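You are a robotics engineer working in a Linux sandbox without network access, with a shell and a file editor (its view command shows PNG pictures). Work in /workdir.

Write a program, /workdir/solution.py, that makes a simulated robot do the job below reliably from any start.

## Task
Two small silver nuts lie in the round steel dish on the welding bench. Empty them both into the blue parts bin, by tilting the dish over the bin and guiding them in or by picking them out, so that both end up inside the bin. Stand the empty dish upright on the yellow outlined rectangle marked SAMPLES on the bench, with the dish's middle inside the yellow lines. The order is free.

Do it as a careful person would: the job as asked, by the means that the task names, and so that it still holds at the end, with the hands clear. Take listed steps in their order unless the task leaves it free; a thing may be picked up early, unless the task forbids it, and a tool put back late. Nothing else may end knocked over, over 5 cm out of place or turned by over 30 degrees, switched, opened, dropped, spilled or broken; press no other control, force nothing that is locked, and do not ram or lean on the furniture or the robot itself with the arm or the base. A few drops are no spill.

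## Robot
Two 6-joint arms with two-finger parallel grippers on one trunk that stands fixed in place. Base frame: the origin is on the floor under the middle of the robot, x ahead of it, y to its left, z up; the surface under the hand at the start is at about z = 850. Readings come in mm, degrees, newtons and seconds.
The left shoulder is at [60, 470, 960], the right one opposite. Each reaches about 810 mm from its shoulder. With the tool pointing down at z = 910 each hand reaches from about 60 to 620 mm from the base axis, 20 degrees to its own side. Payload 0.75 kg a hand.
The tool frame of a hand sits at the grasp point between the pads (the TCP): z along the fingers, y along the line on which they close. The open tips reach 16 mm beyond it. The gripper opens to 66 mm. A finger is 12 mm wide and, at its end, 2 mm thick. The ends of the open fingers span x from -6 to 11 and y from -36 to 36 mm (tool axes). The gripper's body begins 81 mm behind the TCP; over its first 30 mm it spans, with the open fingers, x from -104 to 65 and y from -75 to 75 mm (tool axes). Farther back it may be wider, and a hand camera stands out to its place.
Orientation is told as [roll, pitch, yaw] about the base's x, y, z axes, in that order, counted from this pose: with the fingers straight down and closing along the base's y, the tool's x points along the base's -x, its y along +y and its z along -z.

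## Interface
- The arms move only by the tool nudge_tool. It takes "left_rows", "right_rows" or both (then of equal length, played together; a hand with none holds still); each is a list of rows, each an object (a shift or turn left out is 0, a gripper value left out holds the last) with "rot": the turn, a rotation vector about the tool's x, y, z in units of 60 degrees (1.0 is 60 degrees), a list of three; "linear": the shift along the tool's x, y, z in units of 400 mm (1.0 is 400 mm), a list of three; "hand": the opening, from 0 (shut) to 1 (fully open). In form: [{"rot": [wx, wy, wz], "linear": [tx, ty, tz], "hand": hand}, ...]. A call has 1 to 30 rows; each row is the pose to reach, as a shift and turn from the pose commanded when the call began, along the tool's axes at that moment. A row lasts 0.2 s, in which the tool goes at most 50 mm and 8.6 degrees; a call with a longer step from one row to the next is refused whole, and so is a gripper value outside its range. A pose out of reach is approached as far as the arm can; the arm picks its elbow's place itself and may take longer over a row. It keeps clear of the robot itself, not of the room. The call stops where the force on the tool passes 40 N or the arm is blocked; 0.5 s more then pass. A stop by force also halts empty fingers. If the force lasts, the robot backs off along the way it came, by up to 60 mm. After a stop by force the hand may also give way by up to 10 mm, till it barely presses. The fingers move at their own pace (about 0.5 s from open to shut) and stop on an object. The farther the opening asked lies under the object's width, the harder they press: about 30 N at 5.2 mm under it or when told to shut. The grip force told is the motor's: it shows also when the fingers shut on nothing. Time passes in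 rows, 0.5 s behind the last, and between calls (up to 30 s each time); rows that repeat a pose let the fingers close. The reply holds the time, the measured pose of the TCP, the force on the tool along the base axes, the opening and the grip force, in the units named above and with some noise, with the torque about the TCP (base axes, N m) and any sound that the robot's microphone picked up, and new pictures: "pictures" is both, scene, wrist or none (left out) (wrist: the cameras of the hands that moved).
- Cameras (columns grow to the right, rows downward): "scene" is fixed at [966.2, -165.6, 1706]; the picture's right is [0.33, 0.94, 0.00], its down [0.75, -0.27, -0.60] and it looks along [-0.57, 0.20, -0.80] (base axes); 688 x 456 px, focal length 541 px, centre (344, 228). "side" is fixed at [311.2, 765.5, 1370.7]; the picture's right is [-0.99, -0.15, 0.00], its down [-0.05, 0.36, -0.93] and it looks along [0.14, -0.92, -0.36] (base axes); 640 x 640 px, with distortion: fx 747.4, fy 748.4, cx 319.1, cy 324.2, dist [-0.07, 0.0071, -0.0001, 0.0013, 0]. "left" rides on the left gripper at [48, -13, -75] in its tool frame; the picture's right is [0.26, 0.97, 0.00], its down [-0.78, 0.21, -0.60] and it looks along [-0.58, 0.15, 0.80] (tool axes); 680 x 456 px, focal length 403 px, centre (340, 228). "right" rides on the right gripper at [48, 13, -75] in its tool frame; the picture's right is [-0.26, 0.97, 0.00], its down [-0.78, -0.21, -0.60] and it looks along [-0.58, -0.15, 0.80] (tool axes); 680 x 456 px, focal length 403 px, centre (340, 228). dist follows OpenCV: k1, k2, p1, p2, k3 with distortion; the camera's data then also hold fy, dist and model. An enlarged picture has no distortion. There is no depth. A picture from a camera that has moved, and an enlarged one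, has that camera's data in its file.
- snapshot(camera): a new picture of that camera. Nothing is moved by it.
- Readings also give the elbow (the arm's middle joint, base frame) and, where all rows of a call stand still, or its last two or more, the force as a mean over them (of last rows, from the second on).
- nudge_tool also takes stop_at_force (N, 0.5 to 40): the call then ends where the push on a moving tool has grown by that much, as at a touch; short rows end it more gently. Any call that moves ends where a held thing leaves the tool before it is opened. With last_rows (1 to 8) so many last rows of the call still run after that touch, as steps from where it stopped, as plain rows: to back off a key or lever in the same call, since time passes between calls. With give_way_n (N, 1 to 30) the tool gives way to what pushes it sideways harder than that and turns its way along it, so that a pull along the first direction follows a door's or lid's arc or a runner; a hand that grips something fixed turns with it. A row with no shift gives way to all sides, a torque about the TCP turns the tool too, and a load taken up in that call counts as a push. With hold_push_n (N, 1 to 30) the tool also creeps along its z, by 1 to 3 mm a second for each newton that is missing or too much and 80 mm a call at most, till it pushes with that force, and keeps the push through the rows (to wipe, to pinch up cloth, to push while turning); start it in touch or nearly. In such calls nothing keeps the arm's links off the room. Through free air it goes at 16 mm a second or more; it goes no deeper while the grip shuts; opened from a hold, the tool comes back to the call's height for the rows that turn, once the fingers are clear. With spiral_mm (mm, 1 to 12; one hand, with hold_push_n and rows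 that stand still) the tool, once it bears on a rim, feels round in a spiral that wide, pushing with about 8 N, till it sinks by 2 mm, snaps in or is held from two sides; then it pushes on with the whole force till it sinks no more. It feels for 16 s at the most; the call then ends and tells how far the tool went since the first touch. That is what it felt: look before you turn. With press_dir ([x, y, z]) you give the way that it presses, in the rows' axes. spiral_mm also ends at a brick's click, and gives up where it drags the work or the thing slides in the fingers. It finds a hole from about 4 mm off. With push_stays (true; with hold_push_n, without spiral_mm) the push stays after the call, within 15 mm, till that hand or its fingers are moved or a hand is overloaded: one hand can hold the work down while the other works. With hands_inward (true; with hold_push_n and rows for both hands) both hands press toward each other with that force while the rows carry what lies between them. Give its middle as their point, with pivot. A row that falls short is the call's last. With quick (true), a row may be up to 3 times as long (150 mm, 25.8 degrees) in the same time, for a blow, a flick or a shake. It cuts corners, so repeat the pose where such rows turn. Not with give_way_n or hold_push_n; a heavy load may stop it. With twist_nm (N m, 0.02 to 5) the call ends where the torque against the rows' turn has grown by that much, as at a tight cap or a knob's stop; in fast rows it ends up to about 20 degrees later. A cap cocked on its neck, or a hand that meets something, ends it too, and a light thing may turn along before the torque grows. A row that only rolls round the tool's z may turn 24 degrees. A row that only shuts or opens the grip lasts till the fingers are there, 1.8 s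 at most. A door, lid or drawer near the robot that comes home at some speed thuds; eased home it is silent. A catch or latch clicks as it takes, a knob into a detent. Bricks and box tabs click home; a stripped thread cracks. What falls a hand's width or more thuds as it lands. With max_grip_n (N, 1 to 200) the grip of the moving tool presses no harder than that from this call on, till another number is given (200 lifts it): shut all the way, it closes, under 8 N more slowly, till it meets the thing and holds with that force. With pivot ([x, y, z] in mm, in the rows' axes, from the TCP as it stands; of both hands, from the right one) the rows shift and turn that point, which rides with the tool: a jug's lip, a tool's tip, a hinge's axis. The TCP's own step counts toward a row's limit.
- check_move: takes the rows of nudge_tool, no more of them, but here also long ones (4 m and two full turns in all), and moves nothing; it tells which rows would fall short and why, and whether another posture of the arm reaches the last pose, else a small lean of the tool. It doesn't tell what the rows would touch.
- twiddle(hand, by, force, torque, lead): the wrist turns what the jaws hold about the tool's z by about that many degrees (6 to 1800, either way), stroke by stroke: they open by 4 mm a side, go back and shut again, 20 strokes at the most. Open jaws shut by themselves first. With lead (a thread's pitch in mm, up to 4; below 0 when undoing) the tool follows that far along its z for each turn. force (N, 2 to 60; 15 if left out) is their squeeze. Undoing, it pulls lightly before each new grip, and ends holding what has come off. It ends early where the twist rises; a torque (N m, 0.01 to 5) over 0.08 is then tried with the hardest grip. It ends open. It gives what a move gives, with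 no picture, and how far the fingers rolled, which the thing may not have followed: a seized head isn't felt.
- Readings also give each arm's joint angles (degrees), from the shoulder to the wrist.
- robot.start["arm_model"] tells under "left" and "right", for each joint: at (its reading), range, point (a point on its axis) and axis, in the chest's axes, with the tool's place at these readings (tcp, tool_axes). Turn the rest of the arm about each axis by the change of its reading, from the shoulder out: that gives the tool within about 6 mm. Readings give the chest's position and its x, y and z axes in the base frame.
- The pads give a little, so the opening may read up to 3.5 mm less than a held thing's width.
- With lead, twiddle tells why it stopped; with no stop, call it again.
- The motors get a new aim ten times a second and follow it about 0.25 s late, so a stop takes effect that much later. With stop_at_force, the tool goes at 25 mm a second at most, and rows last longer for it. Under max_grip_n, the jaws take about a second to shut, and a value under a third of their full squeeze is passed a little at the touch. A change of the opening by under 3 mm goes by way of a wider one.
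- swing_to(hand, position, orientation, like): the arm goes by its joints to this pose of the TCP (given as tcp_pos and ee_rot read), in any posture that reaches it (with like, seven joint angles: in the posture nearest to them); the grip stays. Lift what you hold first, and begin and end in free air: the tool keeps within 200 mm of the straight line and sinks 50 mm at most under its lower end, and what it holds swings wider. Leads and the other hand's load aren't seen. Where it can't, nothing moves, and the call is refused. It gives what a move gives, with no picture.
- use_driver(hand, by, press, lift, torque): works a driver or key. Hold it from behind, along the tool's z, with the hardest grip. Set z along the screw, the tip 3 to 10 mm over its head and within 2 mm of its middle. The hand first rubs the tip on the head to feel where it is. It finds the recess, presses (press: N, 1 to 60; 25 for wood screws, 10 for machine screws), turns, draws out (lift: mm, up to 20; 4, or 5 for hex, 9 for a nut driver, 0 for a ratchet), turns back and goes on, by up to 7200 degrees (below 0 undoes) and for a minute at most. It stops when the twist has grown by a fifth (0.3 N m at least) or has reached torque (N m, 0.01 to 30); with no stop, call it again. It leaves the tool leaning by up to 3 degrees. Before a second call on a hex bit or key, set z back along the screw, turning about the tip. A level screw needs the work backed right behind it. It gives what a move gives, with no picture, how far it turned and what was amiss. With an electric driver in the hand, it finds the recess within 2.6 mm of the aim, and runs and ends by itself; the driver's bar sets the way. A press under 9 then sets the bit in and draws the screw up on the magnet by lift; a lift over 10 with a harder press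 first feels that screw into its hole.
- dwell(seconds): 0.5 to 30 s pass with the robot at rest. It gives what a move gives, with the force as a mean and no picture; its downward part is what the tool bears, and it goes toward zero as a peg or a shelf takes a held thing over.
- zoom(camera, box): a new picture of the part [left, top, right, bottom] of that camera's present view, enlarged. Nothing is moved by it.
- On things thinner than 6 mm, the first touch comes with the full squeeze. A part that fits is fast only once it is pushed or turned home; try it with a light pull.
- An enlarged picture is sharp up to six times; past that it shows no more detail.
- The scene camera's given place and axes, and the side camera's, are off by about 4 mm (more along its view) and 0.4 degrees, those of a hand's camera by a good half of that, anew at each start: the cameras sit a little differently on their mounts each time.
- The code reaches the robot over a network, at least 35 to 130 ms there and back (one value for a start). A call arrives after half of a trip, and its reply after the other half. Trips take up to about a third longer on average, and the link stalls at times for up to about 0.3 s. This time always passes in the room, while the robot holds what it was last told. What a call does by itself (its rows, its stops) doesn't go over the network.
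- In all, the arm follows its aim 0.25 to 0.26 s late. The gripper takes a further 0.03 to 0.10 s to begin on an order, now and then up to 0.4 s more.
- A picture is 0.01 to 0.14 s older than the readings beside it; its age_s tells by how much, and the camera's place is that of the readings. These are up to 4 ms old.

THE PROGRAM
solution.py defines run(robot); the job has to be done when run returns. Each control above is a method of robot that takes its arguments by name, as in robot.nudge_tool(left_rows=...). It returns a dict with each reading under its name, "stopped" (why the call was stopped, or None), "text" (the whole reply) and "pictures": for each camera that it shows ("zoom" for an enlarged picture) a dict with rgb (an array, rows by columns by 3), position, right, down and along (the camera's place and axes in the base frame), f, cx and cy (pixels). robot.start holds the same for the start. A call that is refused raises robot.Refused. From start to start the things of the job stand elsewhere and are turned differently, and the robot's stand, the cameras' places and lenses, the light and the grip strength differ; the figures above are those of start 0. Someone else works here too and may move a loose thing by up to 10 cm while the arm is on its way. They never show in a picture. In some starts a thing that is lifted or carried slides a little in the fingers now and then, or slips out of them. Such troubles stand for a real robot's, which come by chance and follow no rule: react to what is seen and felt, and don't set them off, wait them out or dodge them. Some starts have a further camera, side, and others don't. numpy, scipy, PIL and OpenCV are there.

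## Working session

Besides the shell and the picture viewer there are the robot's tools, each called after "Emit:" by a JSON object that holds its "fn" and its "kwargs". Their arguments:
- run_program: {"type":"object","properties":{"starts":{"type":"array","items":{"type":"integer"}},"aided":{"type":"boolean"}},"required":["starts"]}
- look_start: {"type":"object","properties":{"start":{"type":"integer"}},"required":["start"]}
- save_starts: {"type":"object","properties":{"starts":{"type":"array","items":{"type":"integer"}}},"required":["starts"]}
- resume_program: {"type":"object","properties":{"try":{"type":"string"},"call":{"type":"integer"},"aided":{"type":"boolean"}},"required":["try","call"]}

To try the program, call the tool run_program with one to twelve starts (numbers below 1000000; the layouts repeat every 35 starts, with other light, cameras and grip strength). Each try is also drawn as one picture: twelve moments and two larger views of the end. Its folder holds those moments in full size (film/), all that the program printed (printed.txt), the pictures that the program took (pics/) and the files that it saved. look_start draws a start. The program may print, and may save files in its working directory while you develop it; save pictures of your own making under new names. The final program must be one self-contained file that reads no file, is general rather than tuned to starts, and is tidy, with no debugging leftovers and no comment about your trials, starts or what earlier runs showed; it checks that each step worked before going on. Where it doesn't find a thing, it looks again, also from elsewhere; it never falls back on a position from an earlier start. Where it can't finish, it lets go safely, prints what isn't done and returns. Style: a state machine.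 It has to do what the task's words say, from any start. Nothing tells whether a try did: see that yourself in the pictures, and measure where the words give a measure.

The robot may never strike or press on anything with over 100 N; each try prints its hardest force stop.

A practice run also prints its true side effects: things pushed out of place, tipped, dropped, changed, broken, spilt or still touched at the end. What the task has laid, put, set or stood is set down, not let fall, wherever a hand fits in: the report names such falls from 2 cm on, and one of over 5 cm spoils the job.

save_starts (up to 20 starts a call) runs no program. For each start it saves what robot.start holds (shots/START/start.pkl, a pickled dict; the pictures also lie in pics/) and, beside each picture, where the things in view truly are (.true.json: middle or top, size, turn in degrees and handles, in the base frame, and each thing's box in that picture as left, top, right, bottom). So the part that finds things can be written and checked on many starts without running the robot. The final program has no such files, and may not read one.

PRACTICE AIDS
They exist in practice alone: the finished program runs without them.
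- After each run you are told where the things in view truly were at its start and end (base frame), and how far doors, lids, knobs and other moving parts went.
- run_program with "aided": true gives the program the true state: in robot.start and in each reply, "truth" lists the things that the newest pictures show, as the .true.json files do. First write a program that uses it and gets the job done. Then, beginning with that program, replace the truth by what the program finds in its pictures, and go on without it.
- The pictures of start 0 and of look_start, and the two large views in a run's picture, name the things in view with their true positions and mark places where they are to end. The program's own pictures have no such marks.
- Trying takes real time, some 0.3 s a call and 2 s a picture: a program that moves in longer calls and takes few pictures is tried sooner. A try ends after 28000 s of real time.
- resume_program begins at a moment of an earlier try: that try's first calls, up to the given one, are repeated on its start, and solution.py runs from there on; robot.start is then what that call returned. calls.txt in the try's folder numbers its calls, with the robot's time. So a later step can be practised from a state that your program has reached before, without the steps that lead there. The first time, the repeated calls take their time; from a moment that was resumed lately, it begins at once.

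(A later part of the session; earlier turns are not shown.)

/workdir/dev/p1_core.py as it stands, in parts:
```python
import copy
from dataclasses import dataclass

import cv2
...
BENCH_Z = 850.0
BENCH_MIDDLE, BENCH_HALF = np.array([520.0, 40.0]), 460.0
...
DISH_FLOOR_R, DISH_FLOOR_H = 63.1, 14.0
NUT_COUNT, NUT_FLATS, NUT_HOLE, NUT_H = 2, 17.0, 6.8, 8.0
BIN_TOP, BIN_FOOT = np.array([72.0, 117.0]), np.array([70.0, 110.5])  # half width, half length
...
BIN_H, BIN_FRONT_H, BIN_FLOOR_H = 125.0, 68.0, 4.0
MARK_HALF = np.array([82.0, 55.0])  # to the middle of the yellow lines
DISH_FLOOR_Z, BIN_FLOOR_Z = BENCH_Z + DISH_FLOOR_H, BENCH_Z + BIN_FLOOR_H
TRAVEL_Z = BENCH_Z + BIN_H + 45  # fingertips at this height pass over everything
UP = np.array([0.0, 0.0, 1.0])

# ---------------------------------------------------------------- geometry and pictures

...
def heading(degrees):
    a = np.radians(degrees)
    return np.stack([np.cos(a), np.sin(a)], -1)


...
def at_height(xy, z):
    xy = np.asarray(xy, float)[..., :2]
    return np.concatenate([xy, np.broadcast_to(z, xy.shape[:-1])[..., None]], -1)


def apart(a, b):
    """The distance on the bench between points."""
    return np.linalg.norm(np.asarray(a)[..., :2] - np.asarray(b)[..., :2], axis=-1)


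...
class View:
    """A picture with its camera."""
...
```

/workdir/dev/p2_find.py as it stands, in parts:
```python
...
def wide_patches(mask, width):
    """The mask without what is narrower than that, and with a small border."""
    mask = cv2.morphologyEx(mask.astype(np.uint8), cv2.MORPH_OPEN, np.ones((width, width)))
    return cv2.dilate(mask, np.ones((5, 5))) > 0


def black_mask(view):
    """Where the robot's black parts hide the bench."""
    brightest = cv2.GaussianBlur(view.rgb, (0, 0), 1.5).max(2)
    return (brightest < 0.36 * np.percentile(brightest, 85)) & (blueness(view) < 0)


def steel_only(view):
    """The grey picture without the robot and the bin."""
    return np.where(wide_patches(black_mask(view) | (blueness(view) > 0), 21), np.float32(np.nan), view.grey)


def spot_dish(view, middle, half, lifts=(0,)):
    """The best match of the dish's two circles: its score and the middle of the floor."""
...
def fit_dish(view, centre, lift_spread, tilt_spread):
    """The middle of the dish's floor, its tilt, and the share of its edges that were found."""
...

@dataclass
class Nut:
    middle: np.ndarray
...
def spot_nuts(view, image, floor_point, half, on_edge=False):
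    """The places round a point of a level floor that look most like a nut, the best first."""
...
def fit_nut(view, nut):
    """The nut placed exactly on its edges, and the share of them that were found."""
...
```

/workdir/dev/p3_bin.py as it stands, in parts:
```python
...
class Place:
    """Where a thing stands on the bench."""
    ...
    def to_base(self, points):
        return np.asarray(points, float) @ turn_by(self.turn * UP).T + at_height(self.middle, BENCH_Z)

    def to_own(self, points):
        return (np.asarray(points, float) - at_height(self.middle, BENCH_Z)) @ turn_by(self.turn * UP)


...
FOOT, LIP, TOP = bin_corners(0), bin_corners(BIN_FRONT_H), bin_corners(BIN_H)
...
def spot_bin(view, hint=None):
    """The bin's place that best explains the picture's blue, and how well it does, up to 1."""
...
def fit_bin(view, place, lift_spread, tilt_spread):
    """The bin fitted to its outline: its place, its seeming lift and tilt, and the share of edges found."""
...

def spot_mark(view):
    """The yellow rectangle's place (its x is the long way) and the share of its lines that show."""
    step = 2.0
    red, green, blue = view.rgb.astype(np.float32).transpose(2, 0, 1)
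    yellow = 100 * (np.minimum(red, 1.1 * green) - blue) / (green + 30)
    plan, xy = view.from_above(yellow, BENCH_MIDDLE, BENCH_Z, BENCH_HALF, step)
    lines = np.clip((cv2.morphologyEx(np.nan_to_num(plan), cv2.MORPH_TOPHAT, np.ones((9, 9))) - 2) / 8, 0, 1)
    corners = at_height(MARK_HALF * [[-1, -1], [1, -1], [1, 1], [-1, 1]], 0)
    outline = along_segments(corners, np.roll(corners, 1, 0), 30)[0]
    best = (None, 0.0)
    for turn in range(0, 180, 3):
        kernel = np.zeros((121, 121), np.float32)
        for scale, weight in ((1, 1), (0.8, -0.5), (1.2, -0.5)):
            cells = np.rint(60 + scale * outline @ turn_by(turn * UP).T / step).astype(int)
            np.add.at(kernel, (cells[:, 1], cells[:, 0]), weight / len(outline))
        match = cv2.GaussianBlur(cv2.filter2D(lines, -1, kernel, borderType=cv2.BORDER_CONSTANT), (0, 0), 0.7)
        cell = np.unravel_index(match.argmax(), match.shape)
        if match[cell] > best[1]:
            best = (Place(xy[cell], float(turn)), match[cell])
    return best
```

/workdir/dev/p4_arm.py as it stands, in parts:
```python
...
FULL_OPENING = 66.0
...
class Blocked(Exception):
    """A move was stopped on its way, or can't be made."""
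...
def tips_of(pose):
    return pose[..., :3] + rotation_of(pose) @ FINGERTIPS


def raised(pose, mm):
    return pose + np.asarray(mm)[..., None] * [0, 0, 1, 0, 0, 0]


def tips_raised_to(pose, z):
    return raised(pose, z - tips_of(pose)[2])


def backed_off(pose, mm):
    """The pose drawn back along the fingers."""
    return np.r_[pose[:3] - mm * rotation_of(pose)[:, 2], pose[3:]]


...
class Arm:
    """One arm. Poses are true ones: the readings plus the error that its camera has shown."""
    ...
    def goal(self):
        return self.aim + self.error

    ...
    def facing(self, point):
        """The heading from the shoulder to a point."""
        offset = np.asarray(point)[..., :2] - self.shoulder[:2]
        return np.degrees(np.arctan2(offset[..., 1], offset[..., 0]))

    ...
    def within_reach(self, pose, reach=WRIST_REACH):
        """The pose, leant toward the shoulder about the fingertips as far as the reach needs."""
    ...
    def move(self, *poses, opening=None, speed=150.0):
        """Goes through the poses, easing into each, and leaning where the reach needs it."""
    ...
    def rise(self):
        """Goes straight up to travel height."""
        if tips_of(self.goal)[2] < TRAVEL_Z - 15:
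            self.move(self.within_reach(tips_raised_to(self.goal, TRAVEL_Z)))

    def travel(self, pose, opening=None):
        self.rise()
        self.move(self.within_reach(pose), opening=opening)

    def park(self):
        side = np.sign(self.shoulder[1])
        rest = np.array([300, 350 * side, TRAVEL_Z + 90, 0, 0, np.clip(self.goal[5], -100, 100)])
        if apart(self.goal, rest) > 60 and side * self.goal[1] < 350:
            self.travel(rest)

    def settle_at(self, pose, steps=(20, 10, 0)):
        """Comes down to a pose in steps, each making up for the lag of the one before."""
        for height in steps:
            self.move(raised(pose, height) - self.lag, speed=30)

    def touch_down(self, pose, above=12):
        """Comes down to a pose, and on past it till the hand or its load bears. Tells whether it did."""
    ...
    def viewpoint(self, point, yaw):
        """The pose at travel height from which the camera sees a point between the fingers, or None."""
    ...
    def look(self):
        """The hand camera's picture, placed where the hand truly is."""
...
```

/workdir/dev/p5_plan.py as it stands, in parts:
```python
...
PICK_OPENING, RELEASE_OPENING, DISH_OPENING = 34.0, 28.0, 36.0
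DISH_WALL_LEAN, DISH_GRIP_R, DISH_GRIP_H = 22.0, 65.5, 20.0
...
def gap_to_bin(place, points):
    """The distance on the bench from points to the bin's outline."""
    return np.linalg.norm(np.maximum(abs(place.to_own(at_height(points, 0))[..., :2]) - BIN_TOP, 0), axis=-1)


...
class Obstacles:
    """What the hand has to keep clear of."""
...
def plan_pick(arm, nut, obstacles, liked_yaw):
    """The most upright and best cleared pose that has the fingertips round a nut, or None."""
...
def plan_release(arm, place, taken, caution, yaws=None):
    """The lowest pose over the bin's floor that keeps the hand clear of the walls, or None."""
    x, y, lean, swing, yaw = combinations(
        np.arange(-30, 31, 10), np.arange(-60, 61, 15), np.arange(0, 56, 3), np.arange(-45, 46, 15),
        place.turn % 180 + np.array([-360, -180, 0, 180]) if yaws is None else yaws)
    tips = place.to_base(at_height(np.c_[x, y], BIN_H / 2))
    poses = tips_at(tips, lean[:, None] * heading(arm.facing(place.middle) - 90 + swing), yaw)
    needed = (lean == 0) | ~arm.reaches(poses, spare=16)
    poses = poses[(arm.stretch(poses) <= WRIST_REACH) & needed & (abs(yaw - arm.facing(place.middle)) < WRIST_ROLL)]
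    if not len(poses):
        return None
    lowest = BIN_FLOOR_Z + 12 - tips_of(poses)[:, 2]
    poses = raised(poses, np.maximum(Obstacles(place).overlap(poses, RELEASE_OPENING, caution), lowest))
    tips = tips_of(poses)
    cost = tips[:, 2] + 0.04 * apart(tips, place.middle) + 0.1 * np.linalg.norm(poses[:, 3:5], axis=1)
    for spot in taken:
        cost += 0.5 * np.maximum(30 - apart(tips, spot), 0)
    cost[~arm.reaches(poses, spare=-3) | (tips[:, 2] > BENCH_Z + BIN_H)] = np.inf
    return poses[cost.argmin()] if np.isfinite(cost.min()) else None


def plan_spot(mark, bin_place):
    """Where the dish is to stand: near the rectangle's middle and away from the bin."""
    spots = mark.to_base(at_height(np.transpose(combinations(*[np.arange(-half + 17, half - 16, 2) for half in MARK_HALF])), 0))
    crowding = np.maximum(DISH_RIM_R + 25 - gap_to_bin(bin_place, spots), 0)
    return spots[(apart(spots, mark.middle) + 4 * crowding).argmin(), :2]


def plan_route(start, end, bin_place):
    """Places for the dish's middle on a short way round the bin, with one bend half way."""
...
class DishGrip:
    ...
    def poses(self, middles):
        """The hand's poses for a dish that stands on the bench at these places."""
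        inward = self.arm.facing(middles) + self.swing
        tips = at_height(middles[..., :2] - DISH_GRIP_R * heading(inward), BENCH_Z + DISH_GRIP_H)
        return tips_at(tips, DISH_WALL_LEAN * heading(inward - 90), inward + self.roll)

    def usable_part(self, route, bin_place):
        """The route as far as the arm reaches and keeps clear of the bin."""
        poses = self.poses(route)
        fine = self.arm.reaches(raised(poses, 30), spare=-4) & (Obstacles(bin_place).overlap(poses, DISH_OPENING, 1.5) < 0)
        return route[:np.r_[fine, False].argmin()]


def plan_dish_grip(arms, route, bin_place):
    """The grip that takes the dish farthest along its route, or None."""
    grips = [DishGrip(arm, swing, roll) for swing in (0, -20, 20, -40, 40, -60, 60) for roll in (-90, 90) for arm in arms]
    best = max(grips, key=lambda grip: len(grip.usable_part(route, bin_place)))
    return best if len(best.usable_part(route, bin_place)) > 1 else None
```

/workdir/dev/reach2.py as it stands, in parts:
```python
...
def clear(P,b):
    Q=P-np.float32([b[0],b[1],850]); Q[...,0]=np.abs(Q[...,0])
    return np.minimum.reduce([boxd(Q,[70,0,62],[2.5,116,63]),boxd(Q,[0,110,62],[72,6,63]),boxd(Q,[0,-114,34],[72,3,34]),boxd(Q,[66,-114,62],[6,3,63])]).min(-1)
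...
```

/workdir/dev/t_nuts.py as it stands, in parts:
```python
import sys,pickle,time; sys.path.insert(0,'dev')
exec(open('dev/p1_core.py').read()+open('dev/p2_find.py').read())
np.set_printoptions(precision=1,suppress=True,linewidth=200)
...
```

```bash
cd /workdir && python3 - <<'E'
s=open('dev/p1_core.py').read()
s=s.replace('''import copy
from dataclasses import dataclass
''','''"""Picks the two nuts out of the steel dish, lays them in the blue bin, and stands the dish on SAMPLES."""
import copy
from collections import Counter
from dataclasses import dataclass
from enum import Enum, auto
''')
open('dev/p1_core.py','w').write(s)
s=open('dev/p3_bin.py').read()
s=s.replace('''def spot_mark(view):''','''def find_bin(view, hint=None):
    """The bin's place in a picture from afar, or None."""
    place, score = spot_bin(view, hint)
    if score < 0.35:
        return None
    place, _, _, share = fit_bin(view, place, 2, 0.2)
    return place if share > 0.4 else None


def spot_mark(view):''')
s+='''

def find_mark(view):
    place, score = spot_mark(view)
    return place if score > 0.45 else None
'''
open('dev/p3_bin.py','w').write(s)
s=open('dev/p2_find.py').read()
s=s.replace('''@dataclass
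class Nut''','''def find_dish(view, middle=BENCH_MIDDLE, half=BENCH_HALF - 85):
    """The middle of the dish's floor in a picture from afar, or None."""
    score, centre = spot_dish(view, middle, half)
    if score < 0.24:
        return None
    centre, _, share = fit_dish(view, centre, 2, 0.2)
    return at_height(centre, DISH_FLOOR_Z) if share > 0.4 else None


@dataclass
class Nut''')
open('dev/p2_find.py','w').write(s)
E
cat > dev/p6_job.py <<'E'


# ---------------------------------------------------------------- the job

NUT_SCORE, STRAY_SCORE = 0.4, 0.45
NUT_GRIP, WALL_GRIP = (5.0, 24.0), (1.2, 8.0)  # the openings at which they are held
HOVER, CARRY_LIFT = 32.0, 28.0
MOST_VISITS = 14


class State(Enum):
    SURVEY = auto()
    FIND_NUT = auto()
    SEARCH = auto()
    PICK_NUT = auto()
    DELIVER_NUT = auto()
    CHECK_BIN = auto()
    GRASP_DISH = auto()
    CARRY_DISH = auto()
    CHECK_DISH = auto()
    RECOVER = auto()
    FINISH = auto()


class Job:
    """The state machine: each state is the method of its name, which returns the next state."""

    def __init__(self, robot):
        self.robot = robot
        self.arms = [Arm(robot, "left"), Arm(robot, "right")]
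        self.arm = self.arms[0]
        self.bin = self.dish = self.mark = None
        self.nuts = []  # those last seen outside the bin, the next to pick first
        self.counted = []  # those seen in the bin, in its own frame
        self.refuted = []  # places that seemed to hold a nut and didn't
        self.lost_at = None
        self.held = None  # NUT_GRIP or WALL_GRIP while something is in the hand
        self.taken_at = None
        self.dish_grip = None
        self.dish_placed = False
        self.visits = Counter()

    def run(self):
        state = State.SURVEY
        while state is not State.FINISH and self.visits[state] < MOST_VISITS:
            self.visits[state] += 1
            try:
                state = getattr(self, state.name.lower())()
            except Blocked as reason:
                print(f"{state.name} was interrupted: {reason}")
                state = State.RECOVER
        self.finish()

    # ------------------------------------------------------------ looking

    def fixed_view(self, camera="scene"):
        return View(self.robot.snapshot(camera=camera)["pictures"][camera])

    def overviews(self):
        """Pictures of the whole bench, from one place after another."""
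        yield self.fixed_view()
        for arm in self.arms:
            arm.park()
        yield self.fixed_view()
        if "side" in self.robot.start["pictures"]:
            yield self.fixed_view("side")
        for arm in self.arms:
            self.use(arm)
            for y in (150, 0):
                arm.travel(np.array([300, y * np.sign(arm.shoulder[1]), 1160, 0, 0, 0]), FULL_OPENING)
                yield arm.look()

    def bin_has_moved(self, view=None):
        """Follows the bin with the scene camera."""
        place = find_bin(view or self.fixed_view(), self.bin)
        if place is None or apart(place.to_base(TOP), self.bin.to_base(TOP)).mean() < 12:
            return False
        self.bin = place
        return True

    def look_at(self, point, yaws):
        """A picture of a point from above, at the first yaw that the arm can take, or None."""
        for yaw in yaws:
            pose = self.arm.viewpoint(point, yaw)
            if pose is not None:
                self.arm.travel(pose, FULL_OPENING)
                return self.arm.look()
        return None

    def look_into_dish(self, yaw):
        """A picture of the dish from above, on which the hand's error is measured, or None."""
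        for _ in range(3):
            target = self.dish
            view = self.look_at(target, [yaw])
            if view is None:
                return None
            scene = self.fixed_view()
            self.bin_has_moved(scene)
            from_afar = find_dish(scene, target, 130)
            score, seen = spot_dish(view, target, 60, range(-12, 13, 4))
            seen, tilt, share = fit_dish(view, seen, 10, 3) if score > 0.2 else (seen, None, 0)
            if share > 0.55:
                agree = from_afar is not None and apart(from_afar, seen) < 35
                self.dish = at_height(from_afar if agree else seen, DISH_FLOOR_Z)
                if apart(seen, target) < 35:
                    return self.arm.correct(view, seen, tilt, self.dish)
            elif from_afar is not None and apart(from_afar, target) > 15:
                self.dish = from_afar
            else:
                yaw -= 30 * np.sign(yaw - self.arm.facing(target))
        return None

    def measure_bin(self, view):
        """The bin's place as the hand sees it, and the view put right; the place is None if it doesn't show."""
        place, _ = spot_bin(view, self.bin)
        place, lift, tilt, share = fit_bin(view, place, 8, 3)
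        if share < 0.6 or abs(place.turn - self.bin.turn) > 45:
            return None, view
        top = place.to_base(BIN_H * UP)
        near = apart(place.middle, self.bin.middle) < 35
        if not near:
            self.bin = place
        view = self.arm.correct(view, top + lift * UP, tilt, self.bin.to_base(BIN_H * UP))
        return Place(self.bin.middle, place.turn), view

    def count_in_bin(self, view):
        place, view = self.measure_bin(view)
        place = place or self.bin
        image = np.where(wide_patches(black_mask(view), 41), np.float32(np.nan), view.grey)
        seen = [place.to_own(nut.middle) for y in (-55, 55) for on_edge in (False, True)
                for nut in spot_nuts(view, image, place.to_base([0, y, BIN_FLOOR_H]), 85, on_edge)
                if nut.score > STRAY_SCORE]
        inside = []
        for spot in seen:
            if (abs(spot[:2]) < BIN_FOOT).all() and all(apart(spot, other) > NUT_H + 4 for other in inside):
                inside.append(spot)
        if len(inside) >= len(self.counted):
            self.counted = inside

    def nuts_in(self, view, floor_point, half, least, on_edge=False):
        """The nuts that show round a point, outside the bin."""
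        return [nut for nut in spot_nuts(view, steel_only(view), floor_point, half, on_edge)
                if nut.score > least and gap_to_bin(self.bin, nut.middle) > 0
                and all(apart(nut.middle, spot) > 8 for spot in self.refuted)]

    # ------------------------------------------------------------ handling

    def use(self, arm):
        for other in self.arms:
            if other is not arm:
                other.park()
        self.arm = arm

    def use_nearest_arm(self, point):
        """Takes the arm that is best placed to carry a nut from there to the bin."""
        self.use(min(self.arms, key=lambda arm: max(apart(arm.shoulder, point), apart(arm.shoulder, self.bin.middle))))

    def across(self):
        """The yaw at which the hand's wide side is turned along the bin's wall and its camera box is clear."""
        return min(self.bin.turn % 180 + np.array([-270, -90, 90]), key=lambda yaw: abs(yaw - self.arm.facing(self.dish)))

    def holds(self, grip):
        return grip[0] < self.arm.opening < grip[1]

    def put_down(self):
        """Sets down what the hand holds: the dish where it is, a nut where it was taken."""
        arm, is_dish = self.arm, self.held is WALL_GRIP
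        if not is_dish:
            arm.travel(tips_raised_to(self.taken_at, TRAVEL_Z))
            arm.move(raised(self.taken_at, HOVER))
        below = tips_raised_to(arm.pose, BENCH_Z + DISH_GRIP_H) if is_dish else self.taken_at
        self.set_down(below)

    def set_down(self, pose):
        arm, opening = self.arm, DISH_OPENING if self.held is WALL_GRIP else PICK_OPENING
        if not arm.touch_down(pose):
            raise Blocked("nothing took the weight")
        arm.grip(opening)
        self.held = None
        arm.move(backed_off(arm.goal, 45), speed=60)
        arm.rise()

    # ------------------------------------------------------------ the states

    def survey(self):
        self.bin = self.dish = None
        for view in self.overviews():
            self.bin = self.bin or find_bin(view)
            self.mark = self.mark or find_mark(view)
            self.dish = find_dish(view) if self.dish is None else self.dish
            if self.bin and self.mark and self.dish is not None:
                return State.FIND_NUT
        print("The bin, the dish or the yellow rectangle can't be found.")
        return State.FINISH

    def find_nut(self):
        if len(self.counted) >= NUT_COUNT:
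            return State.CHECK_DISH
        self.use_nearest_arm(self.dish)
        view = self.look_into_dish(self.across())
        if view is None:
            return State.SURVEY
        self.nuts = self.nuts_in(view, self.dish, DISH_FLOOR_R - 5, NUT_SCORE)
        return State.PICK_NUT if self.nuts else State.SEARCH

    def search(self):
        """Looks for a missing nut in the bin, in the dish from other sides, and on the bench."""
        self.use_nearest_arm(self.dish)
        for turn in (90, -90):
            yaw = self.across() + turn
            view = self.look_at(self.bin.to_base(BIN_FLOOR_H * UP), [yaw, yaw - turn])
            if view:
                self.count_in_bin(view)
            if len(self.counted) >= NUT_COUNT:
                return State.CHECK_DISH
        for turn in (-60, 60):
            view = self.look_into_dish(self.across() + turn)
            if view and self.choose_stray(view, self.dish, DISH_FLOOR_R):
                return State.PICK_NUT
        middle = at_height((self.dish[:2] + self.bin.middle) / 2 if self.lost_at is None else self.lost_at, BENCH_Z)
        for radius, count in ((0, 1), (110, 6), (220, 12)):
            for angle in np.arange(count) * 360 / count:
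                point = middle + radius * at_height(heading(angle), 0)
                if (abs(self.bin.to_own(point)[:2]) < BIN_TOP - 40).all() or point[0] < 300:
                    continue
                self.use(min(self.arms, key=lambda arm: apart(arm.shoulder, point) - 100 * (arm is self.arm)))
                view = self.look_at(point, [self.across(), self.arm.facing(point)])
                if view and self.choose_stray(view, point, 110):
                    return State.PICK_NUT
        return State.FINISH if self.dish_placed else State.CHECK_DISH

    def choose_stray(self, view, floor_point, half):
        nuts = [nut for on_edge in (False, True) for nut in self.nuts_in(view, floor_point, half, STRAY_SCORE, on_edge)
                if (apart(nut.middle, self.dish) < DISH_FLOOR_R) == (floor_point[2] > BENCH_Z)]
        self.nuts = sorted(nuts, key=lambda nut: -nut.score)[:1]
        return bool(self.nuts)

    def pick_nut(self):
        arm, nut = self.arm, self.nuts[0]
        others = [other.middle + other.half_height * UP for other in self.nuts[1:]]
        pose = plan_pick(arm, nut, Obstacles(self.bin, self.dish, others), 1.5 * self.across())
        if pose is None:
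            return State.FINISH if self.dish_placed else State.GRASP_DISH
        arm.move(arm.within_reach(tips_raised_to(pose, TRAVEL_Z - 10)), raised(pose, HOVER), opening=PICK_OPENING)
        view = arm.look()
        close = spot_nuts(view, view.grey, at_height(nut.middle, nut.floor_z), 14, nut.on_edge)
        if not close or close[0].score < NUT_SCORE:
            self.refuted.append(nut.middle)
            return State.FIND_NUT
        if self.bin_has_moved():
            return State.FIND_NUT
        arm.correct(view, fit_nut(view, close[0])[0].middle, np.zeros(2), nut.middle)
        arm.touch_down(pose)
        arm.grip(0)
        if not self.holds(NUT_GRIP):
            arm.grip(PICK_OPENING)
            return State.FIND_NUT
        self.held, self.taken_at, self.refuted = NUT_GRIP, pose, []
        return State.DELIVER_NUT

    def deliver_nut(self):
        arm = self.arm
        arm.rise()
        self.bin_has_moved()
        pose = plan_release(arm, self.bin, self.counted, 1.2)
        if pose is None:
            self.put_down()
            return State.SURVEY
        arm.travel(tips_raised_to(pose, TRAVEL_Z))
        if self.bin_has_moved():
            return State.DELIVER_NUT
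        aimed_at = self.bin
        place, _ = self.measure_bin(arm.look())
        pose = plan_release(arm, place or self.bin, self.counted, 1.2 if place else 2.5, [pose[5]])
        if self.bin is not aimed_at or pose is None:
            return State.DELIVER_NUT
        arm.travel(tips_raised_to(pose, TRAVEL_Z) - arm.lag * [1, 1, 0, 0, 0, 0])
        arm.move(arm.within_reach(raised(pose, 50)) - arm.lag * [1, 1, 0, 0, 0, 0], speed=80)
        arm.settle_at(pose, (25, 0))
        if not self.holds(NUT_GRIP):
            return State.RECOVER
        arm.grip(RELEASE_OPENING)
        self.held = None
        return State.CHECK_BIN

    def check_bin(self):
        arm, before = self.arm, len(self.counted)
        arm.rise()
        arm.grip(FULL_OPENING)
        self.count_in_bin(arm.look())
        if len(self.counted) == before:
            view = self.look_at(self.bin.to_base(BIN_FLOOR_H * UP), [self.across()])
            if view:
                self.count_in_bin(view)
        return State.FIND_NUT

    def check_dish(self):
        for arm in self.arms:
            arm.park()
        dish = next((found for found in map(find_dish, self.overviews()) if found is not None), None)
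        if dish is None:
            return State.SURVEY
        self.dish = dish
        self.dish_placed = (abs(self.mark.to_own(dish)[:2]) < MARK_HALF - 12).all()
        if not self.dish_placed:
            return State.GRASP_DISH
        return State.FINISH if len(self.counted) >= NUT_COUNT else State.FIND_NUT

    def route(self):
        return plan_route(self.dish, plan_spot(self.mark, self.bin), self.bin)

    def grasp_dish(self):
        self.bin_has_moved()
        self.dish_grip = plan_dish_grip(self.arms[::-1], self.route(), self.bin)
        if self.dish_grip is None:
            print("No hand can take hold of the dish.")
            return State.FINISH
        self.use(self.dish_grip.arm)
        arm, aimed_at = self.arm, (self.dish, self.bin)
        if self.look_into_dish(self.dish_grip.poses(self.dish)[5]) is None:
            return State.SURVEY
        if apart(self.dish, aimed_at[0]) > 20 or self.bin is not aimed_at[1]:
            return State.GRASP_DISH
        pose = self.dish_grip.poses(self.dish)
        ready = backed_off(pose, 55)
        arm.move(arm.within_reach(tips_raised_to(ready, TRAVEL_Z - 10)), ready, opening=DISH_OPENING)
        _, seen = spot_dish(arm.look(), self.dish, 110)
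        if seen is None or apart(seen, self.dish) > 15 or self.bin_has_moved():
            return State.CHECK_DISH
        for mm in (35, 15, 0):
            arm.move(backed_off(pose, mm) - arm.lag, speed=30)
        arm.grip(0)
        if not self.holds(WALL_GRIP):
            arm.grip(DISH_OPENING)
            arm.move(ready, speed=60)
            return State.CHECK_DISH
        self.held = WALL_GRIP
        return State.CARRY_DISH

    def carry_dish(self):
        arm, grip = self.arm, self.dish_grip
        arm.move(raised(grip.poses(self.dish), CARRY_LIFT + 15), speed=40)
        self.bin_has_moved()
        route = grip.usable_part(self.route(), self.bin)
        for self.dish in (route[len(route) // 2:][:1].tolist() + route[-1:].tolist()):
            self.dish = at_height(self.dish, DISH_FLOOR_Z)
            arm.move(raised(grip.poses(self.dish), CARRY_LIFT), speed=90)
            if not self.holds(WALL_GRIP):
                return State.RECOVER
            if self.bin_has_moved():
                return State.CARRY_DISH
        self.set_down(grip.poses(self.dish))
        return State.CHECK_DISH

    def recover(self):
        arm = self.arm
        if self.held:
            arm.grip(0)
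            if not self.holds(self.held):
                self.lost_at = tips_of(arm.pose) if self.held is NUT_GRIP else self.lost_at
                self.held = None
        if self.held is WALL_GRIP:
            self.put_down()
        arm.rise()
        return State.DELIVER_NUT if self.held else State.SURVEY

    def finish(self):
        try:
            if self.held:
                self.put_down()
            for arm in self.arms:
                arm.park()
        except Blocked as reason:
            print(f"The hand could not be cleared: {reason}")
        missing = NUT_COUNT - len(self.counted)
        if missing > 0:
            print(f"Not done: {missing} of the nuts can't be seen in the bin.")
        if not self.dish_placed:
            print("Not done: the dish doesn't stand on the yellow rectangle.")
        if missing <= 0 and self.dish_placed:
            print("Done: both nuts are in the bin and the dish stands on the yellow rectangle.")


def run(robot):
    Job(robot).run()
E
cat > dev/hooks.py <<'E'


# ======== development hooks
import pickle, time as _time
np.set_printoptions(precision=1, suppress=True, linewidth=200)
_f = open('trace.txt', 'w')
def P(*a): print(*a, file=_f, flush=True)
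_n = [0]; _J = [None]; _st = ['']
def KEEP(tag, view, **kw):
    _n[0] += 1
    d = dict(view.__dict__); d.pop('grey'); d['rgb'] = cv2.imencode('.png', d['rgb'])[1]
    j = _J[0]
    kw.update(state=_st[0], dish=j.dish, bin=None if j.bin is None else (j.bin.middle, j.bin.turn), pose=j.arm.pose, opening=j.arm.opening)
    pickle.dump((d, kw), open('v%03d_%s_%s.pkl' % (_n[0], tag, _st[0]), 'wb')); P('  view', _n[0], tag)
    return view
def _fmt(r):
    if isinstance(r, Place): return 'Place(%s %.1f)' % (r.middle, r.turn)
    if isinstance(r, Nut): return 'Nut(%s %.0f %s%.2f)' % (r.middle, r.turn, 'EDGE ' * r.on_edge, r.score)
    if isinstance(r, View): return 'view'
    if isinstance(r, DishGrip): return 'grip %s %s %s' % (r.arm.side, r.swing, r.roll)
    if isinstance(r, (list, tuple)): return ' '.join(_fmt(x) for x in r)
    if isinstance(r, (float, np.floating)): return '%.2f' % r
    return str(r)
def _wrap(name):
    f = globals()[name]
    def g(*a, **k):
        r = f(*a, **k); P('   ', name, _fmt(r[:3] if name == 'spot_nuts' else r)); return r
    globals()[name] = g
for _x in 'spot_dish fit_dish spot_bin fit_bin spot_mark spot_nuts fit_nut plan_pick plan_release plan_spot plan_dish_grip'.split(): _wrap(_x)
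_send = Arm.send
def send(a, aims, opening):
    try: _send(a, aims, opening)
    finally:
        r = a.reply
        extra = [l for l in r['text'].split('\n') if not l.startswith(('time', 'left_', 'right_', 'chest', 'left joints', 'right joints'))]
        P('  %s t=%.1f tips' % (a.side[0], r['time']), tips_of(a.pose), a.goal[3:], 'lag', a.lag, 'F', np.round(r[a.side + '_wrist_force']).astype(int), 'op', a.opening, r[a.side + '_gripper_force'], *extra)
Arm.send = send
_look = Arm.look
Arm.look = lambda a: KEEP(a.side, _look(a))
_fv = Job.fixed_view
Job.fixed_view = lambda j, camera='scene': KEEP(camera, _fv(j, camera))
_corr = Arm.correct
def correct(a, *x):
    v = _corr(a, *x); P('    error', a.side, a.error, 'mount', a.mount_shift); return v
Arm.correct = correct
_bm = Job.bin_has_moved
def bm(j, view=None):
    r = _bm(j, view)
    if r: P('BIN MOVED', _fmt(j.bin))
    return r
Job.bin_has_moved = bm
def _state(name):
    f = getattr(Job, name)
    def g(j):
        _J[0] = j; _st[0] = name; P('==', name, 'counted', j.counted); return f(j)
    setattr(Job, name, g)
for _s in State: _state(_s.name.lower())
E
cat > dev/build.sh <<'E'
#!/bin/sh
# build.sh [extra files]: the program, with the given development files appended
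cd /workdir && cat dev/p1_core.py dev/p2_find.py dev/p3_bin.py dev/p4_arm.py dev/p5_plan.py dev/p6_job.py "$@" > solution.py && python3 -c "import ast;ast.parse(open('solution.py').read())" && wc -l solution.py
E
chmod +x dev/build.sh
python3 - <<'E'
s=open('/workdir/dev/p5_plan.py').read()
s=s.replace('''    for spot in taken:
        cost += 0.5 * np.maximum(30 - apart(tips, spot), 0)''','''    for spot in taken:
        cost += 0.5 * np.maximum(30 - apart(tips, place.to_base(spot)), 0)''')
open('/workdir/dev/p5_plan.py','w').write(s)
E
dev/build.sh dev/hooks.py
```

```text
1254 solution.py
```

Emit:
{"fn": "run_program", "kwargs": {"starts": [16,9]}}

```text
start 16: the program ran to its end; ended at 182 s after 121 calls; force stops 0; side effects: none; picture: runs/006_start16/film.png
truly, at the start (base frame, mm): M10 nut middle [390.0, 130.0, 868.0], turned -90.0 degrees; parts bin middle [570.0, 150.0, 912.0], turned 0.0 degrees; M10 nut middle [390.0, 85.0, 868.0], turned -90.0 degrees; steel parts dish middle [390.0, 110.0, 871.0], turned -90.0 degrees; yellow marked square top [530.0, -110.0, 850.0], turned -90.0 degrees
truly, at the end (base frame, mm): M10 nut middle [560.0, 144.0, 862.0], turned -159.0 degrees; parts bin middle [570.0, 150.0, 912.0], turned 0.0 degrees; M10 nut middle [551.0, 165.0, 858.0], turned -120.0 degrees; steel parts dish middle [529.0, -104.0, 871.0], turned -108.0 degrees; yellow marked square top [530.0, -110.0, 850.0], turned -90.0 degrees; marker pen middle [575.0, 375.0, 859.0], turned -88.0 degrees
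Done: both nuts are in the bin and the dish stands on the yellow rectangle.

start 9: the program ran to its end; ended at 269 s after 181 calls; force stops 0; side effects: none; picture: runs/006_start9/film.png
truly, at the start (base frame, mm): M10 nut middle [390.0, 80.0, 868.0], turned -90.0 degrees; parts bin middle [570.0, 100.0, 912.0], turned 0.0 degrees; M10 nut middle [390.0, 35.0, 868.0], turned -90.0 degrees; steel parts dish middle [390.0, 60.0, 871.0], turned -90.0 degrees; yellow marked square top [530.0, -160.0, 850.0], turned -90.0 degrees; marker pen middle [575.0, 325.0, 859.0], turned -88.0 degrees
truly, at the end (base frame, mm): M10 nut middle [570.0, 140.0, 858.0], turned -82.0 degrees; parts bin middle [570.0, 100.0, 912.0], turned 0.0 degrees; M10 nut middle [590.0, 65.0, 858.0], turned 151.0 degrees; steel parts dish middle [390.0, 60.0, 871.0], turned -90.0 degrees; yellow marked square top [530.0, -160.0, 850.0], turned -90.0 degrees; marker pen middle [575.0, 325.0, 859.0], turned -88.0 degrees
Not done: the dish doesn't stand on the yellow rectangle.
```

```bash
cd /workdir && wc -l dev/p*.py; cut -c1-190 runs/006_start16/trace.txt | head -150
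```

```text
  179 dev/p1_core.py
  147 dev/p2_find.py
  121 dev/p3_bin.py
  224 dev/p4_arm.py
  141 dev/p5_plan.py
  385 dev/p6_job.py
 1197 total
== survey counted []
  view 1 scene
    spot_bin Place([575.9 146.7] -0.1) 0.63
    fit_bin Place([575.4 148.2] -0.0) -0.21 [ 0.1 -0.1] 0.77
    spot_mark Place([ 536. -112.] 90.0) 0.99
    spot_dish 0.74 [397.5 109.5 864. ]
    fit_dish [396.2 108.2 864.4] [ 0.3 -0.1] 0.79
== find_nut counted []
  r t=4.5 tips [ 297.  -349.9 1091.6] [0. 0. 0.] lag [ 0.2  0.1 -2.4  0.1  0.7 -0. ] F [10  7  8] op 66.0 0.1
  l t=9.1 tips [ 394.3  176.  1015. ] [  0.   0. -90.] lag [-2.1 -0.9  5.  -0.5 -0.2  0. ] F [-3  1  3] op 66.0 0.1
  view 2 left
  view 3 scene
    spot_bin Place([576.8 148.7] -0.2) 0.64
    fit_bin Place([575.  148.1] -0.0) -0.64 [ 0.1 -0.1] 0.78
    spot_dish 0.51 [397.2 109.2 864. ]
    fit_dish [395.7 107.5 863.7] [ 0.  -0.2] 0.65
    spot_dish 0.50 [386.2 107.2 864. ]
    fit_dish [386.3 108.1 865.5] [-0.3  0.6] 0.89
    error left [ 7.7 -1.6 -1.   0.3 -0.6  0. ] mount [-1.1 -0.3  1.2]
    spot_nuts Nut([395.4  82.  868. ] 0 0.78) Nut([395.9 127.9 868. ] 0 0.67) Nut([408.5 158.9 868. ] 0 0.27)
== pick_nut counted []
    plan_pick [ 392.8   80.5  880.     0.    -0.  -150. ]
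  l t=14.7 tips [397.4  78.8 902.2] [   0.    0. -150.] lag [ 2.  -3.1  6.2 -0.3 -0.1  0.3] F [ 4 -3  6] op 34.0 0.0
  view 4 left
    spot_nuts Nut([396.5  84.4 868. ] 0 0.55) Nut([381.6  81.2 868. ] 0 0.10) Nut([404.1  71.3 868. ] 40 0.06)
  view 5 scene
    spot_bin Place([576.4 146. ] 0.2) 0.61
    fit_bin Place([575.1 148.1] -0.1) -0.73 [ 0.1 -0.1] 0.74
    fit_nut Nut([396.4  84.2 868. ] 0 0.55) 0.67
    error left [ 6.7 -3.8 -1.   0.3 -0.6  0. ] mount [-1.1 -0.3  1.2]
  l t=16.8 tips [393.1  81.7 880.9] [   0.3    0.1 -150.3] lag [-0.3 -3.4  3.1 -0.4  0.   0.3] F [ 4 -6  4] op 34.0 0.0
  l t=18.0 tips [394.9  82.9 878.4] [   0.4   -0.  -150.3] lag [-0.7 -2.5  5.4 -0.6  0.   0.3] F [ 1 -3  4] op 34.0 0.1
  l t=19.3 tips [396.1  82.1 870.8] [   0.6   -0.  -150.3] lag [-0.1 -2.4  6.2 -0.7 -0.  -0.1] F [ 1 -2  5] op 34.0 0.1
  l t=20.5 tips [396.1  82.2 866.9] [   0.7    0.  -149.9] lag [ 0.7 -2.1  6.3 -0.7 -0.  -0.1] F [ 3 -3  6] op 34.0 0.2
  l t=21.7 tips [396.   82.4 863. ] [   0.7    0.  -149.9] lag [ 1.3 -1.7  6.4 -0.8 -0.   0. ] F [ 5 -5  9] op 34.0 0.1
  l t=23.0 tips [396.3  82.1 863. ] [   0.8    0.  -150. ] lag [ 2.1 -1.6 10.4 -0.8 -0.1  0.1] F [ 4 -7 14] op 34.7 2.3
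  l t=24.4 tips [396.3  82.6 862.9] [   0.8    0.  -150. ] lag [ 2.1 -1.1 10.3 -0.8 -0.2  0.1] F [ 5 -4 14] op 16.2 33.2
== deliver_nut counted []
  l t=26.5 tips [ 394.3   83.  1014.1] [   0.8    0.  -150. ] lag [ 0.4 -1.  -5.9  0.4  0.8  0.1] F [-8 10 -8] op 16.2 33.1
  view 6 scene
    spot_bin Place([576.5 146.7] -0.5) 0.64
    fit_bin Place([575.3 148.2] -0.1) -0.49 [ 0.1 -0.1] 0.76
    plan_release [ 551.6  163.3  897.5   -0.1   -3.  -180. ]
  l t=29.2 tips [ 555.3  162.9 1021.2] [  -5.7  -11.9 -180. ] lag [-0.  -0.3  1.2 -0.4  0.4 -0.1] F [-6  2 -1] op 16.2 32.4
  view 7 scene
    spot_bin Place([579.5 148.6] 0.6) 0.70
    fit_bin Place([578.9 149.7] 0.1) 1.27 [0.1 0.1] 0.80
  view 8 left
    spot_bin Place([575.5 148.4] -2.1) 0.90
    fit_bin Place([574.6 147.7] -0.6) 0.17 [ 0.1 -0. ] 0.93
    error left [ 7.6 -3.1 -1.2  0.3 -0.6  0. ] mount [-1.1 -0.3  1.2]
    plan_release [ 551.7  163.5  897.5   -0.1   -3.  -180. ]
  l t=31.2 tips [ 555.7  163.9 1021.1] [  -5.4  -11.5 -180. ] lag [ 0.3  0.3  1.1 -0.5  0.5 -0.1] F [-25  15 -12] op 16.2 33.5
  l t=33.2 tips [555.5 162.7 934.7] [  -0.6   -3.8 -180. ] lag [ 0.3 -0.3  3.1 -0.6  0.1 -0.2] F [-5  4  2] op 16.2 32.9
  l t=35.1 tips [554.7 163.7 903.4] [   0.5   -3.1 -179.8] lag [-0.6 -0.1 -0.2 -0.6  0.2  0.1] F [-24  16  -5] op 16.2 32.8
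  l t=36.9 tips [558.1 162.7 886.4] [   0.5   -3.2 -180.2] lag [ 1.9 -0.9  4.5 -0.5  0.1  0.3] F [ 5 -3  7] op 16.2 32.8
  l t=38.5 tips [557.3 162.8 886.8] [   0.5   -3.2 -180.2] lag [ 1.1 -0.8  4.9 -0.5  0.3  0.3] F [-12   8  -4] op 28.1 0.0
== check_bin counted []
  l t=40.3 tips [557.6 162.8 998.2] [  -5.   -12.1 -180.2] lag [  1.9  -1.1 -21.5   0.7   2.3   0.2] F [-3  2 -9] op 28.1 0.0
  l t=41.8 tips [ 557.5  163.  1002.3] [  -5.   -12.1 -180.2] lag [  1.7  -0.9 -17.5   0.5   1.7   0.1] F [ 7 -4 -2] op 66.0 0.2
  view 9 left
    spot_bin Place([576.1 148.5] -0.6) 0.95
    fit_bin Place([575.9 149.1] -0.6) -0.06 [-0.1  0.2] 0.91
    error left [ 6.9 -4.  -1.2  0.4 -0.7  0. ] mount [-1.1 -0.3  1.2]
    spot_nuts Nut([555.7 162.8 858. ] 30 0.85) Nut([593.5  30.9 858. ] 50 0.18) Nut([560.7  32.3 858. ] 0 0.15)
    spot_nuts Nut([557.5 163.2 862.5] 60 EDGE 0.36) Nut([604.8  88.1 862.5] 30 EDGE 0.31) Nut([520.6  57.5 862.5] 10 EDGE 0.30)
    spot_nuts Nut([555.5 161.2 858. ] 30 0.91) Nut([527.6 209.3 858. ] 10 0.14) Nut([531.2 244.9 858. ] 30 0.14)
    spot_nuts Nut([525.8 222.4 862.5] 20 EDGE 0.29) Nut([519.5 207.5 862.5] 90 EDGE 0.28) Nut([528.1 245.3 862.5] 20 EDGE 0.26)
== find_nut counted [array([-19.9,  14.3,   8. ])]
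  l t=47.4 tips [398.4 176.1 999.7] [  0.   0. -90.] lag [  3.   -0.3 -10.4   0.5   1.1  -0.1] F [ 12 -10   2] op 66.0 0.0
  view 10 left
  view 11 scene
    spot_bin Place([576.7 147. ] -0.6) 0.63
    fit_bin Place([575.1 148.3] 0.0) -0.41 [ 0.1 -0.1] 0.76
    spot_dish 0.44 [399.7 105.5 864. ]
    fit_dish [398.3 104.  864.6] [ 0.2 -0. ] 0.65
    spot_dish 0.40 [397.7  99.  860. ]
    fit_dish [397.4 101.5 864.3] [0.1 0.2] 0.83
    error left [ 7.4 -1.3 -1.6  0.3 -0.9  0. ] mount [-1.1 -0.3  1.2]
    spot_nuts Nut([398.5 124.4 868. ] 0 0.69) Nut([451.1 115.4 868. ] 0 0.28) Nut([429.1 148.2 868. ] 0 0.23)
== pick_nut counted [array([-19.9,  14.3,   8. ])]
    plan_pick [ 395.9  122.9  880.     0.    -0.  -150. ]
  l t=52.9 tips [399.2 124.3 901.3] [   0.    0. -150.] lag [ 0.6  0.1  5.3 -0.7 -0.3  0.1] F [ 3 -3  7] op 34.0 0.2
  view 12 left
    spot_nuts Nut([398.6 125.4 868. ] 0 0.54)
  view 13 scene
    spot_bin Place([576.4 145.8] 0.1) 0.60
    fit_bin Place([575.  148.1] -0.0) -0.75 [ 0.1 -0.1] 0.77
    fit_nut Nut([398.6 125.4 868. ] -1 0.54) 0.67
    error left [ 7.3 -2.3 -1.6  0.3 -0.9  0. ] mount [-1.1 -0.3  1.2]
  l t=54.9 tips [398.9 123.4 884. ] [   0.7    0.3 -150.1] lag [ 1.  -0.8  5.3 -0.9 -0.2  0.2] F [ 4 -3  6] op 34.0 0.1
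  l t=56.2 tips [398.7 123.8 877.7] [   0.9    0.2 -150.2] lag [ 1.3 -1.4  7.1 -1.2 -0.1  0.2] F [ 2 -3  7] op 34.0 0.1
  l t=57.4 tips [398.4 123.9 869.1] [   1.2    0.1 -150.2] lag [ 1.1 -1.9  6.1 -0.9 -0.3  0.2] F [ 2 -2  6] op 34.0 0.1
  l t=58.6 tips [397.6 124.7 863.2] [   0.9    0.3 -150.2] lag [ 0.2 -1.7  4.2 -0.4 -0.3  0.2] F [-6  6  1] op 34.0 0.1
  l t=59.9 tips [398.7 123.1 862.7] [   0.4    0.3 -150.2] lag [ 0.4 -2.9  5.9 -0.6 -0.2  0.1] F [ 3 -3  8] op 33.8 0.1
  l t=61.3 tips [399.  122.9 862.6] [   0.6    0.2 -150.1] lag [ 0.8 -4.3  9.8 -1.  -0.4 -0. ] F [  9 -10  14] op 34.3 0.6
  l t=62.7 tips [399.  124.4 862.4] [   0.6    0.2 -150.1] lag [ 0.9 -2.9  9.6 -0.9 -0.3 -0. ] F [ 0  1 10] op 16.2 33.2
== deliver_nut counted [array([-19.9,  14.3,   8. ])]
  l t=64.8 tips [ 396.2  126.6 1005.1] [   0.6    0.2 -150.1] lag [ -1.4  -1.2 -14.8   1.    1.5  -0.2] F [-3  3 -8] op 16.2 32.8
  view 14 scene
    spot_bin Place([576.7 147. ] -0.6) 0.63
    fit_bin Place([575.1 148.3] 0.1) -0.50 [ 0.1 -0.1] 0.76
    plan_release [ 561.6  136.5  901.3  -11.7   -2.7 -180. ]
  l t=67.7 tips [ 564.4  133.  1020.2] [ -17.5  -11.4 -180. ] lag [-0.9 -0.2  0.2 -0.2  0.4  0.1] F [-24  14 -11] op 16.2 32.7
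  view 15 scene
    spot_bin Place([577.  149.8] -1.5) 0.70
    fit_bin Place([578.  149.4] 1.2) 1.67 [ 0.1 -0. ] 0.82
  view 16 left
    spot_bin Place([577.5 149.9] -1.7) 0.90
    fit_bin Place([576.9 149.4] -1.1) 0.13 [-0.1  0.1] 1.00
    error left [ 5.7 -3.6 -1.8  0.4 -1.   0. ] mount [-1.1 -0.3  1.2]
    plan_release [ 561.4  136.7  901.3  -11.7   -2.7 -180. ]
  l t=69.5 tips [ 565.4  132.7 1019.4] [ -17.8  -11.9 -180. ] lag [-0.5 -0.9 -0.5  0.   0.4  0.1] F [-3  1  1] op 16.2 32.8
  l t=71.5 tips [565.5 134.3 937.6] [ -12.8   -4.4 -180. ] lag [-0.1  0.1  1.8 -0.4  0.1  0.2] F [-10   6   0] op 16.2 33.5
  l t=73.4 tips [564.9 133.6 909.7] [ -11.3   -2.8 -180.2] lag [-0.2  0.2  0.8 -0.4  0.4  0.1] F [-27  16  -6] op 16.2 33.2
  l t=75.1 tips [566.3 133.  887.9] [ -11.3   -3.1 -180.2] lag [ 0.9 -0.2  2.8 -0.4  0.3  0.3] F [-2  2  3] op 16.2 32.9
  l t=77.2 tips [566.1 132.9 889.2] [ -11.3   -3.1 -180.2] lag [ 0.7 -0.3  4.1 -0.3  0.5  0.2] F [-17   9  -4] op 28.1 0.0
== check_bin counted [array([-19.9,  14.3,   8. ])]
  l t=79.1 tips [ 566.9  131.8 1000.3] [ -17.1  -11.8 -180.2] lag [  1.9  -1.7 -19.5   0.9   2.   -0.1] F [-6  3 -9] op 28.1 0.0
  l t=80.5 tips [ 566.6  131.9 1000.9] [ -17.1  -11.8 -180.2] lag [  1.6  -1.6 -18.9   0.8   1.9   0.2] F [12 -7  1] op 66.0 0.0
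  view 17 left
    spot_bin Place([575.8 148.3] 0.0) 0.91
    fit_bin Place([575.7 148.9] -1.1) -0.05 [-0.1  0.1] 0.97
    error left [ 5.4 -4.3 -1.8  0.5 -1.1  0. ] mount [-1.1 -0.3  1.2]
    spot_nuts Nut([556.1 163.3 858. ] 30 0.88) Nut([566.  141.2 858. ] 50 0.39) Nut([598.   70.1 858. ] 20 0.17)
    spot_nuts Nut([565.1 142.1 862.5] 110 EDGE 0.53) Nut([558.8 163.7 862.5] 50 EDGE 0.36) Nut([567.8  37.7 862.5] 90 EDGE 0.33)
    spot_nuts Nut([556.  161.2 858. ] 30 0.89) Nut([565.9 139.1 858. ] 50 0.36) Nut([537.1 161.2 858. ] 30 0.22)
    spot_nuts Nut([564.6 139.1 862.5] 110 EDGE 0.51) Nut([536.2 207.5 862.5] 10 EDGE 0.31) Nut([537.1 163.4 862.5] 10 EDGE 0.31)
== find_nut counted [array([-19.6,  14.6,   8. ]), array([-10.2,  -6.3,  12.5])]
== check_dish counted [array([-19.6,  14.6,   8. ]), array([-10.2,  -6.3,  12.5])]
  l t=85.5 tips [ 303.2  351.6 1090.9] [   0.    0. -100.] lag [ 2.8 -1.2 -3.  -0.7  0.5 -0.6] F [10 -6  6] op 66.0 0.0
  view 18 scene
    spot_dish 0.67 [400.5 103.5 864. ]
    fit_dish [400.  102.3 864.3] [0.2 0.1] 0.85
== grasp_dish counted [array([-19.6,  14.6,   8. ]), array([-10.2,  -6.3,  12.5])]
  view 19 scene
    spot_bin Place([577.  146.4] 0.0) 0.60
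    fit_bin Place([575.6 148.5] -0.0) 0.03 [ 0.1 -0.2] 0.75
    plan_spot [ 536. -113.]
    plan_dish_grip grip right 0 -90
  r t=90.4 tips [ 305.    88.1 1012.5] [ 18.9 -11.2 -30.7] lag [-1.  -1.4  2.5  0.2  0.1  0.1] F [-11 -26 -10] op 66.0 0.0
  view 20 right
  view 21 scene
    spot_bin Place([576.2 147. ] -0.6) 0.61
    fit_bin Place([575.5 148.4] -0.0) -0.05 [ 0.1 -0.1] 0.77
    spot_dish 0.71 [401.  103.3 864. ]
    fit_dish [400.  102.2 864.2] [0. 0.] 0.85
    spot_dish 0.56 [394.5 101.3 864. ]
    fit_dish [397.7 101.2 861.3] [-1.6 -1.1] 0.73
    error right [ 5.6 -3.8  3.9  1.6  1.1  0. ] mount [0.6 0.5 0.5]
```

```bash
cd /workdir && grep -n '==' runs/006_start9/trace.txt | cut -c1-60 | head -30 | tr '\n' ';'; echo; awk '/== check_dish/{c++} c==1' runs/006_start9/trace.txt | cut -c1-190 | head -60
```

```text
1:== survey counted [];8:== find_nut counted [];21:== pick_nut counted [];37:== deliver_nut counted [];57:== check_bin counted [];68:== find_nut counted [array([-1.9, 40.8,  8. ])];80:== pick_nut counted [array([-1.9, 40.8,  8. ])];97:== deliver_nut counted [array([-1.9, 40.8,  8. ])];117:== check_bin counted [array([-1.9, 40.8,  8. ])];128:== find_nut counted [array([ 15.4, -35. ,   8. ]), array;129:== check_dish counted [array([ 15.4, -35. ,   8. ]), arr;134:== grasp_dish counted [array([ 15.4, -35. ,   8. ]), arr;153:== check_dish counted [array([ 15.4, -35. ,   8. ]), arr;159:== grasp_dish counted [array([ 15.4, -35. ,   8. ]), arr;178:== check_dish counted [array([ 15.4, -35. ,   8. ]), arr;184:== grasp_dish counted [array([ 15.4, -35. ,   8. ]), arr;203:== check_dish counted [array([ 15.4, -35. ,   8. ]), arr;209:== grasp_dish counted [array([ 15.4, -35. ,   8. ]), arr;228:== check_dish counted [array([ 15.4, -35. ,   8. ]), arr;234:== grasp_dish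 counted [array([ 15.4, -35. ,   8. ]), arr;253:== check_dish counted [array([ 15.4, -35. ,   8. ]), arr;259:== grasp_dish counted [array([ 15.4, -35. ,   8. ]), arr;278:== check_dish counted [array([ 15.4, -35. ,   8. ]), arr;284:== grasp_dish counted [array([ 15.4, -35. ,   8. ]), arr;303:== check_dish counted [array([ 15.4, -35. ,   8. ]), arr;309:== grasp_dish counted [array([ 15.4, -35. ,   8. ]), arr;328:== check_dish counted [array([ 15.4, -35. ,   8. ]), arr;334:== grasp_dish counted [array([ 15.4, -35. ,   8. ]), arr;353:== check_dish counted [array([ 15.4, -35. ,   8. ]), arr;359:== grasp_dish counted [array([ 15.4, -35. ,   8. ]), arr;
== check_dish counted [array([ 15.4, -35. ,   8. ]), array([-4.2, 37.9,  8. ])]
  l t=82.8 tips [ 302.7  350.4 1091.7] [   0.    0. -100.] lag [ 2.2 -2.5 -2.2 -0.5  0.1 -0.6] F [ 9 -7  4] op 66.0 0.1
  view 18 scene
    spot_dish 0.57 [397.5  61.5 864. ]
    fit_dish [396.1  63.1 863.3] [-0.1 -0.2] 0.68
== grasp_dish counted [array([ 15.4, -35. ,   8. ]), array([-4.2, 37.9,  8. ])]
  view 19 scene
    spot_bin Place([575.8 101.1] 360.8) 0.94
    fit_bin Place([575.4  99. ] 360.7) 6.50 [-0.1  0.2] 0.87
    plan_spot [ 538. -157.]
    plan_dish_grip grip right 0 -90
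  r t=87.3 tips [ 309.3   60.4 1012. ] [ 15.2  -9.6 -32.2] lag [-0.3 -1.2  2.  -0.1  0.1  0. ] F [-10 -23  -9] op 66.0 0.1
  view 20 right
  view 21 scene
    spot_bin Place([575.2 100.3] 360.2) 0.94
    fit_bin Place([575.4  99. ] 360.8) 6.58 [-0.1  0.3] 0.87
    spot_dish 0.48 [398.6  62.6 864. ]
    fit_dish [397.5  64.1 863.5] [-0.1 -0.2] 0.59
    spot_dish 0.44 [380.1  72.6 864. ]
    fit_dish [380.2  71.2 865.8] [3.7 2.1] 0.87
    error right [11.4  3.3 -3.8 -3.7 -2.1  0. ] mount [-0.6 -1.1  2.2]
  r t=90.9 tips [352.3  -8.4 927.8] [ 18.6 -11.7 -32.3] lag [ 0.8  0.2  6.8  0.4 -0.3 -0. ] F [1 2 6] op 35.9 0.1
  view 22 right
    spot_dish 0.12 [424.5  49.1 864. ]
```

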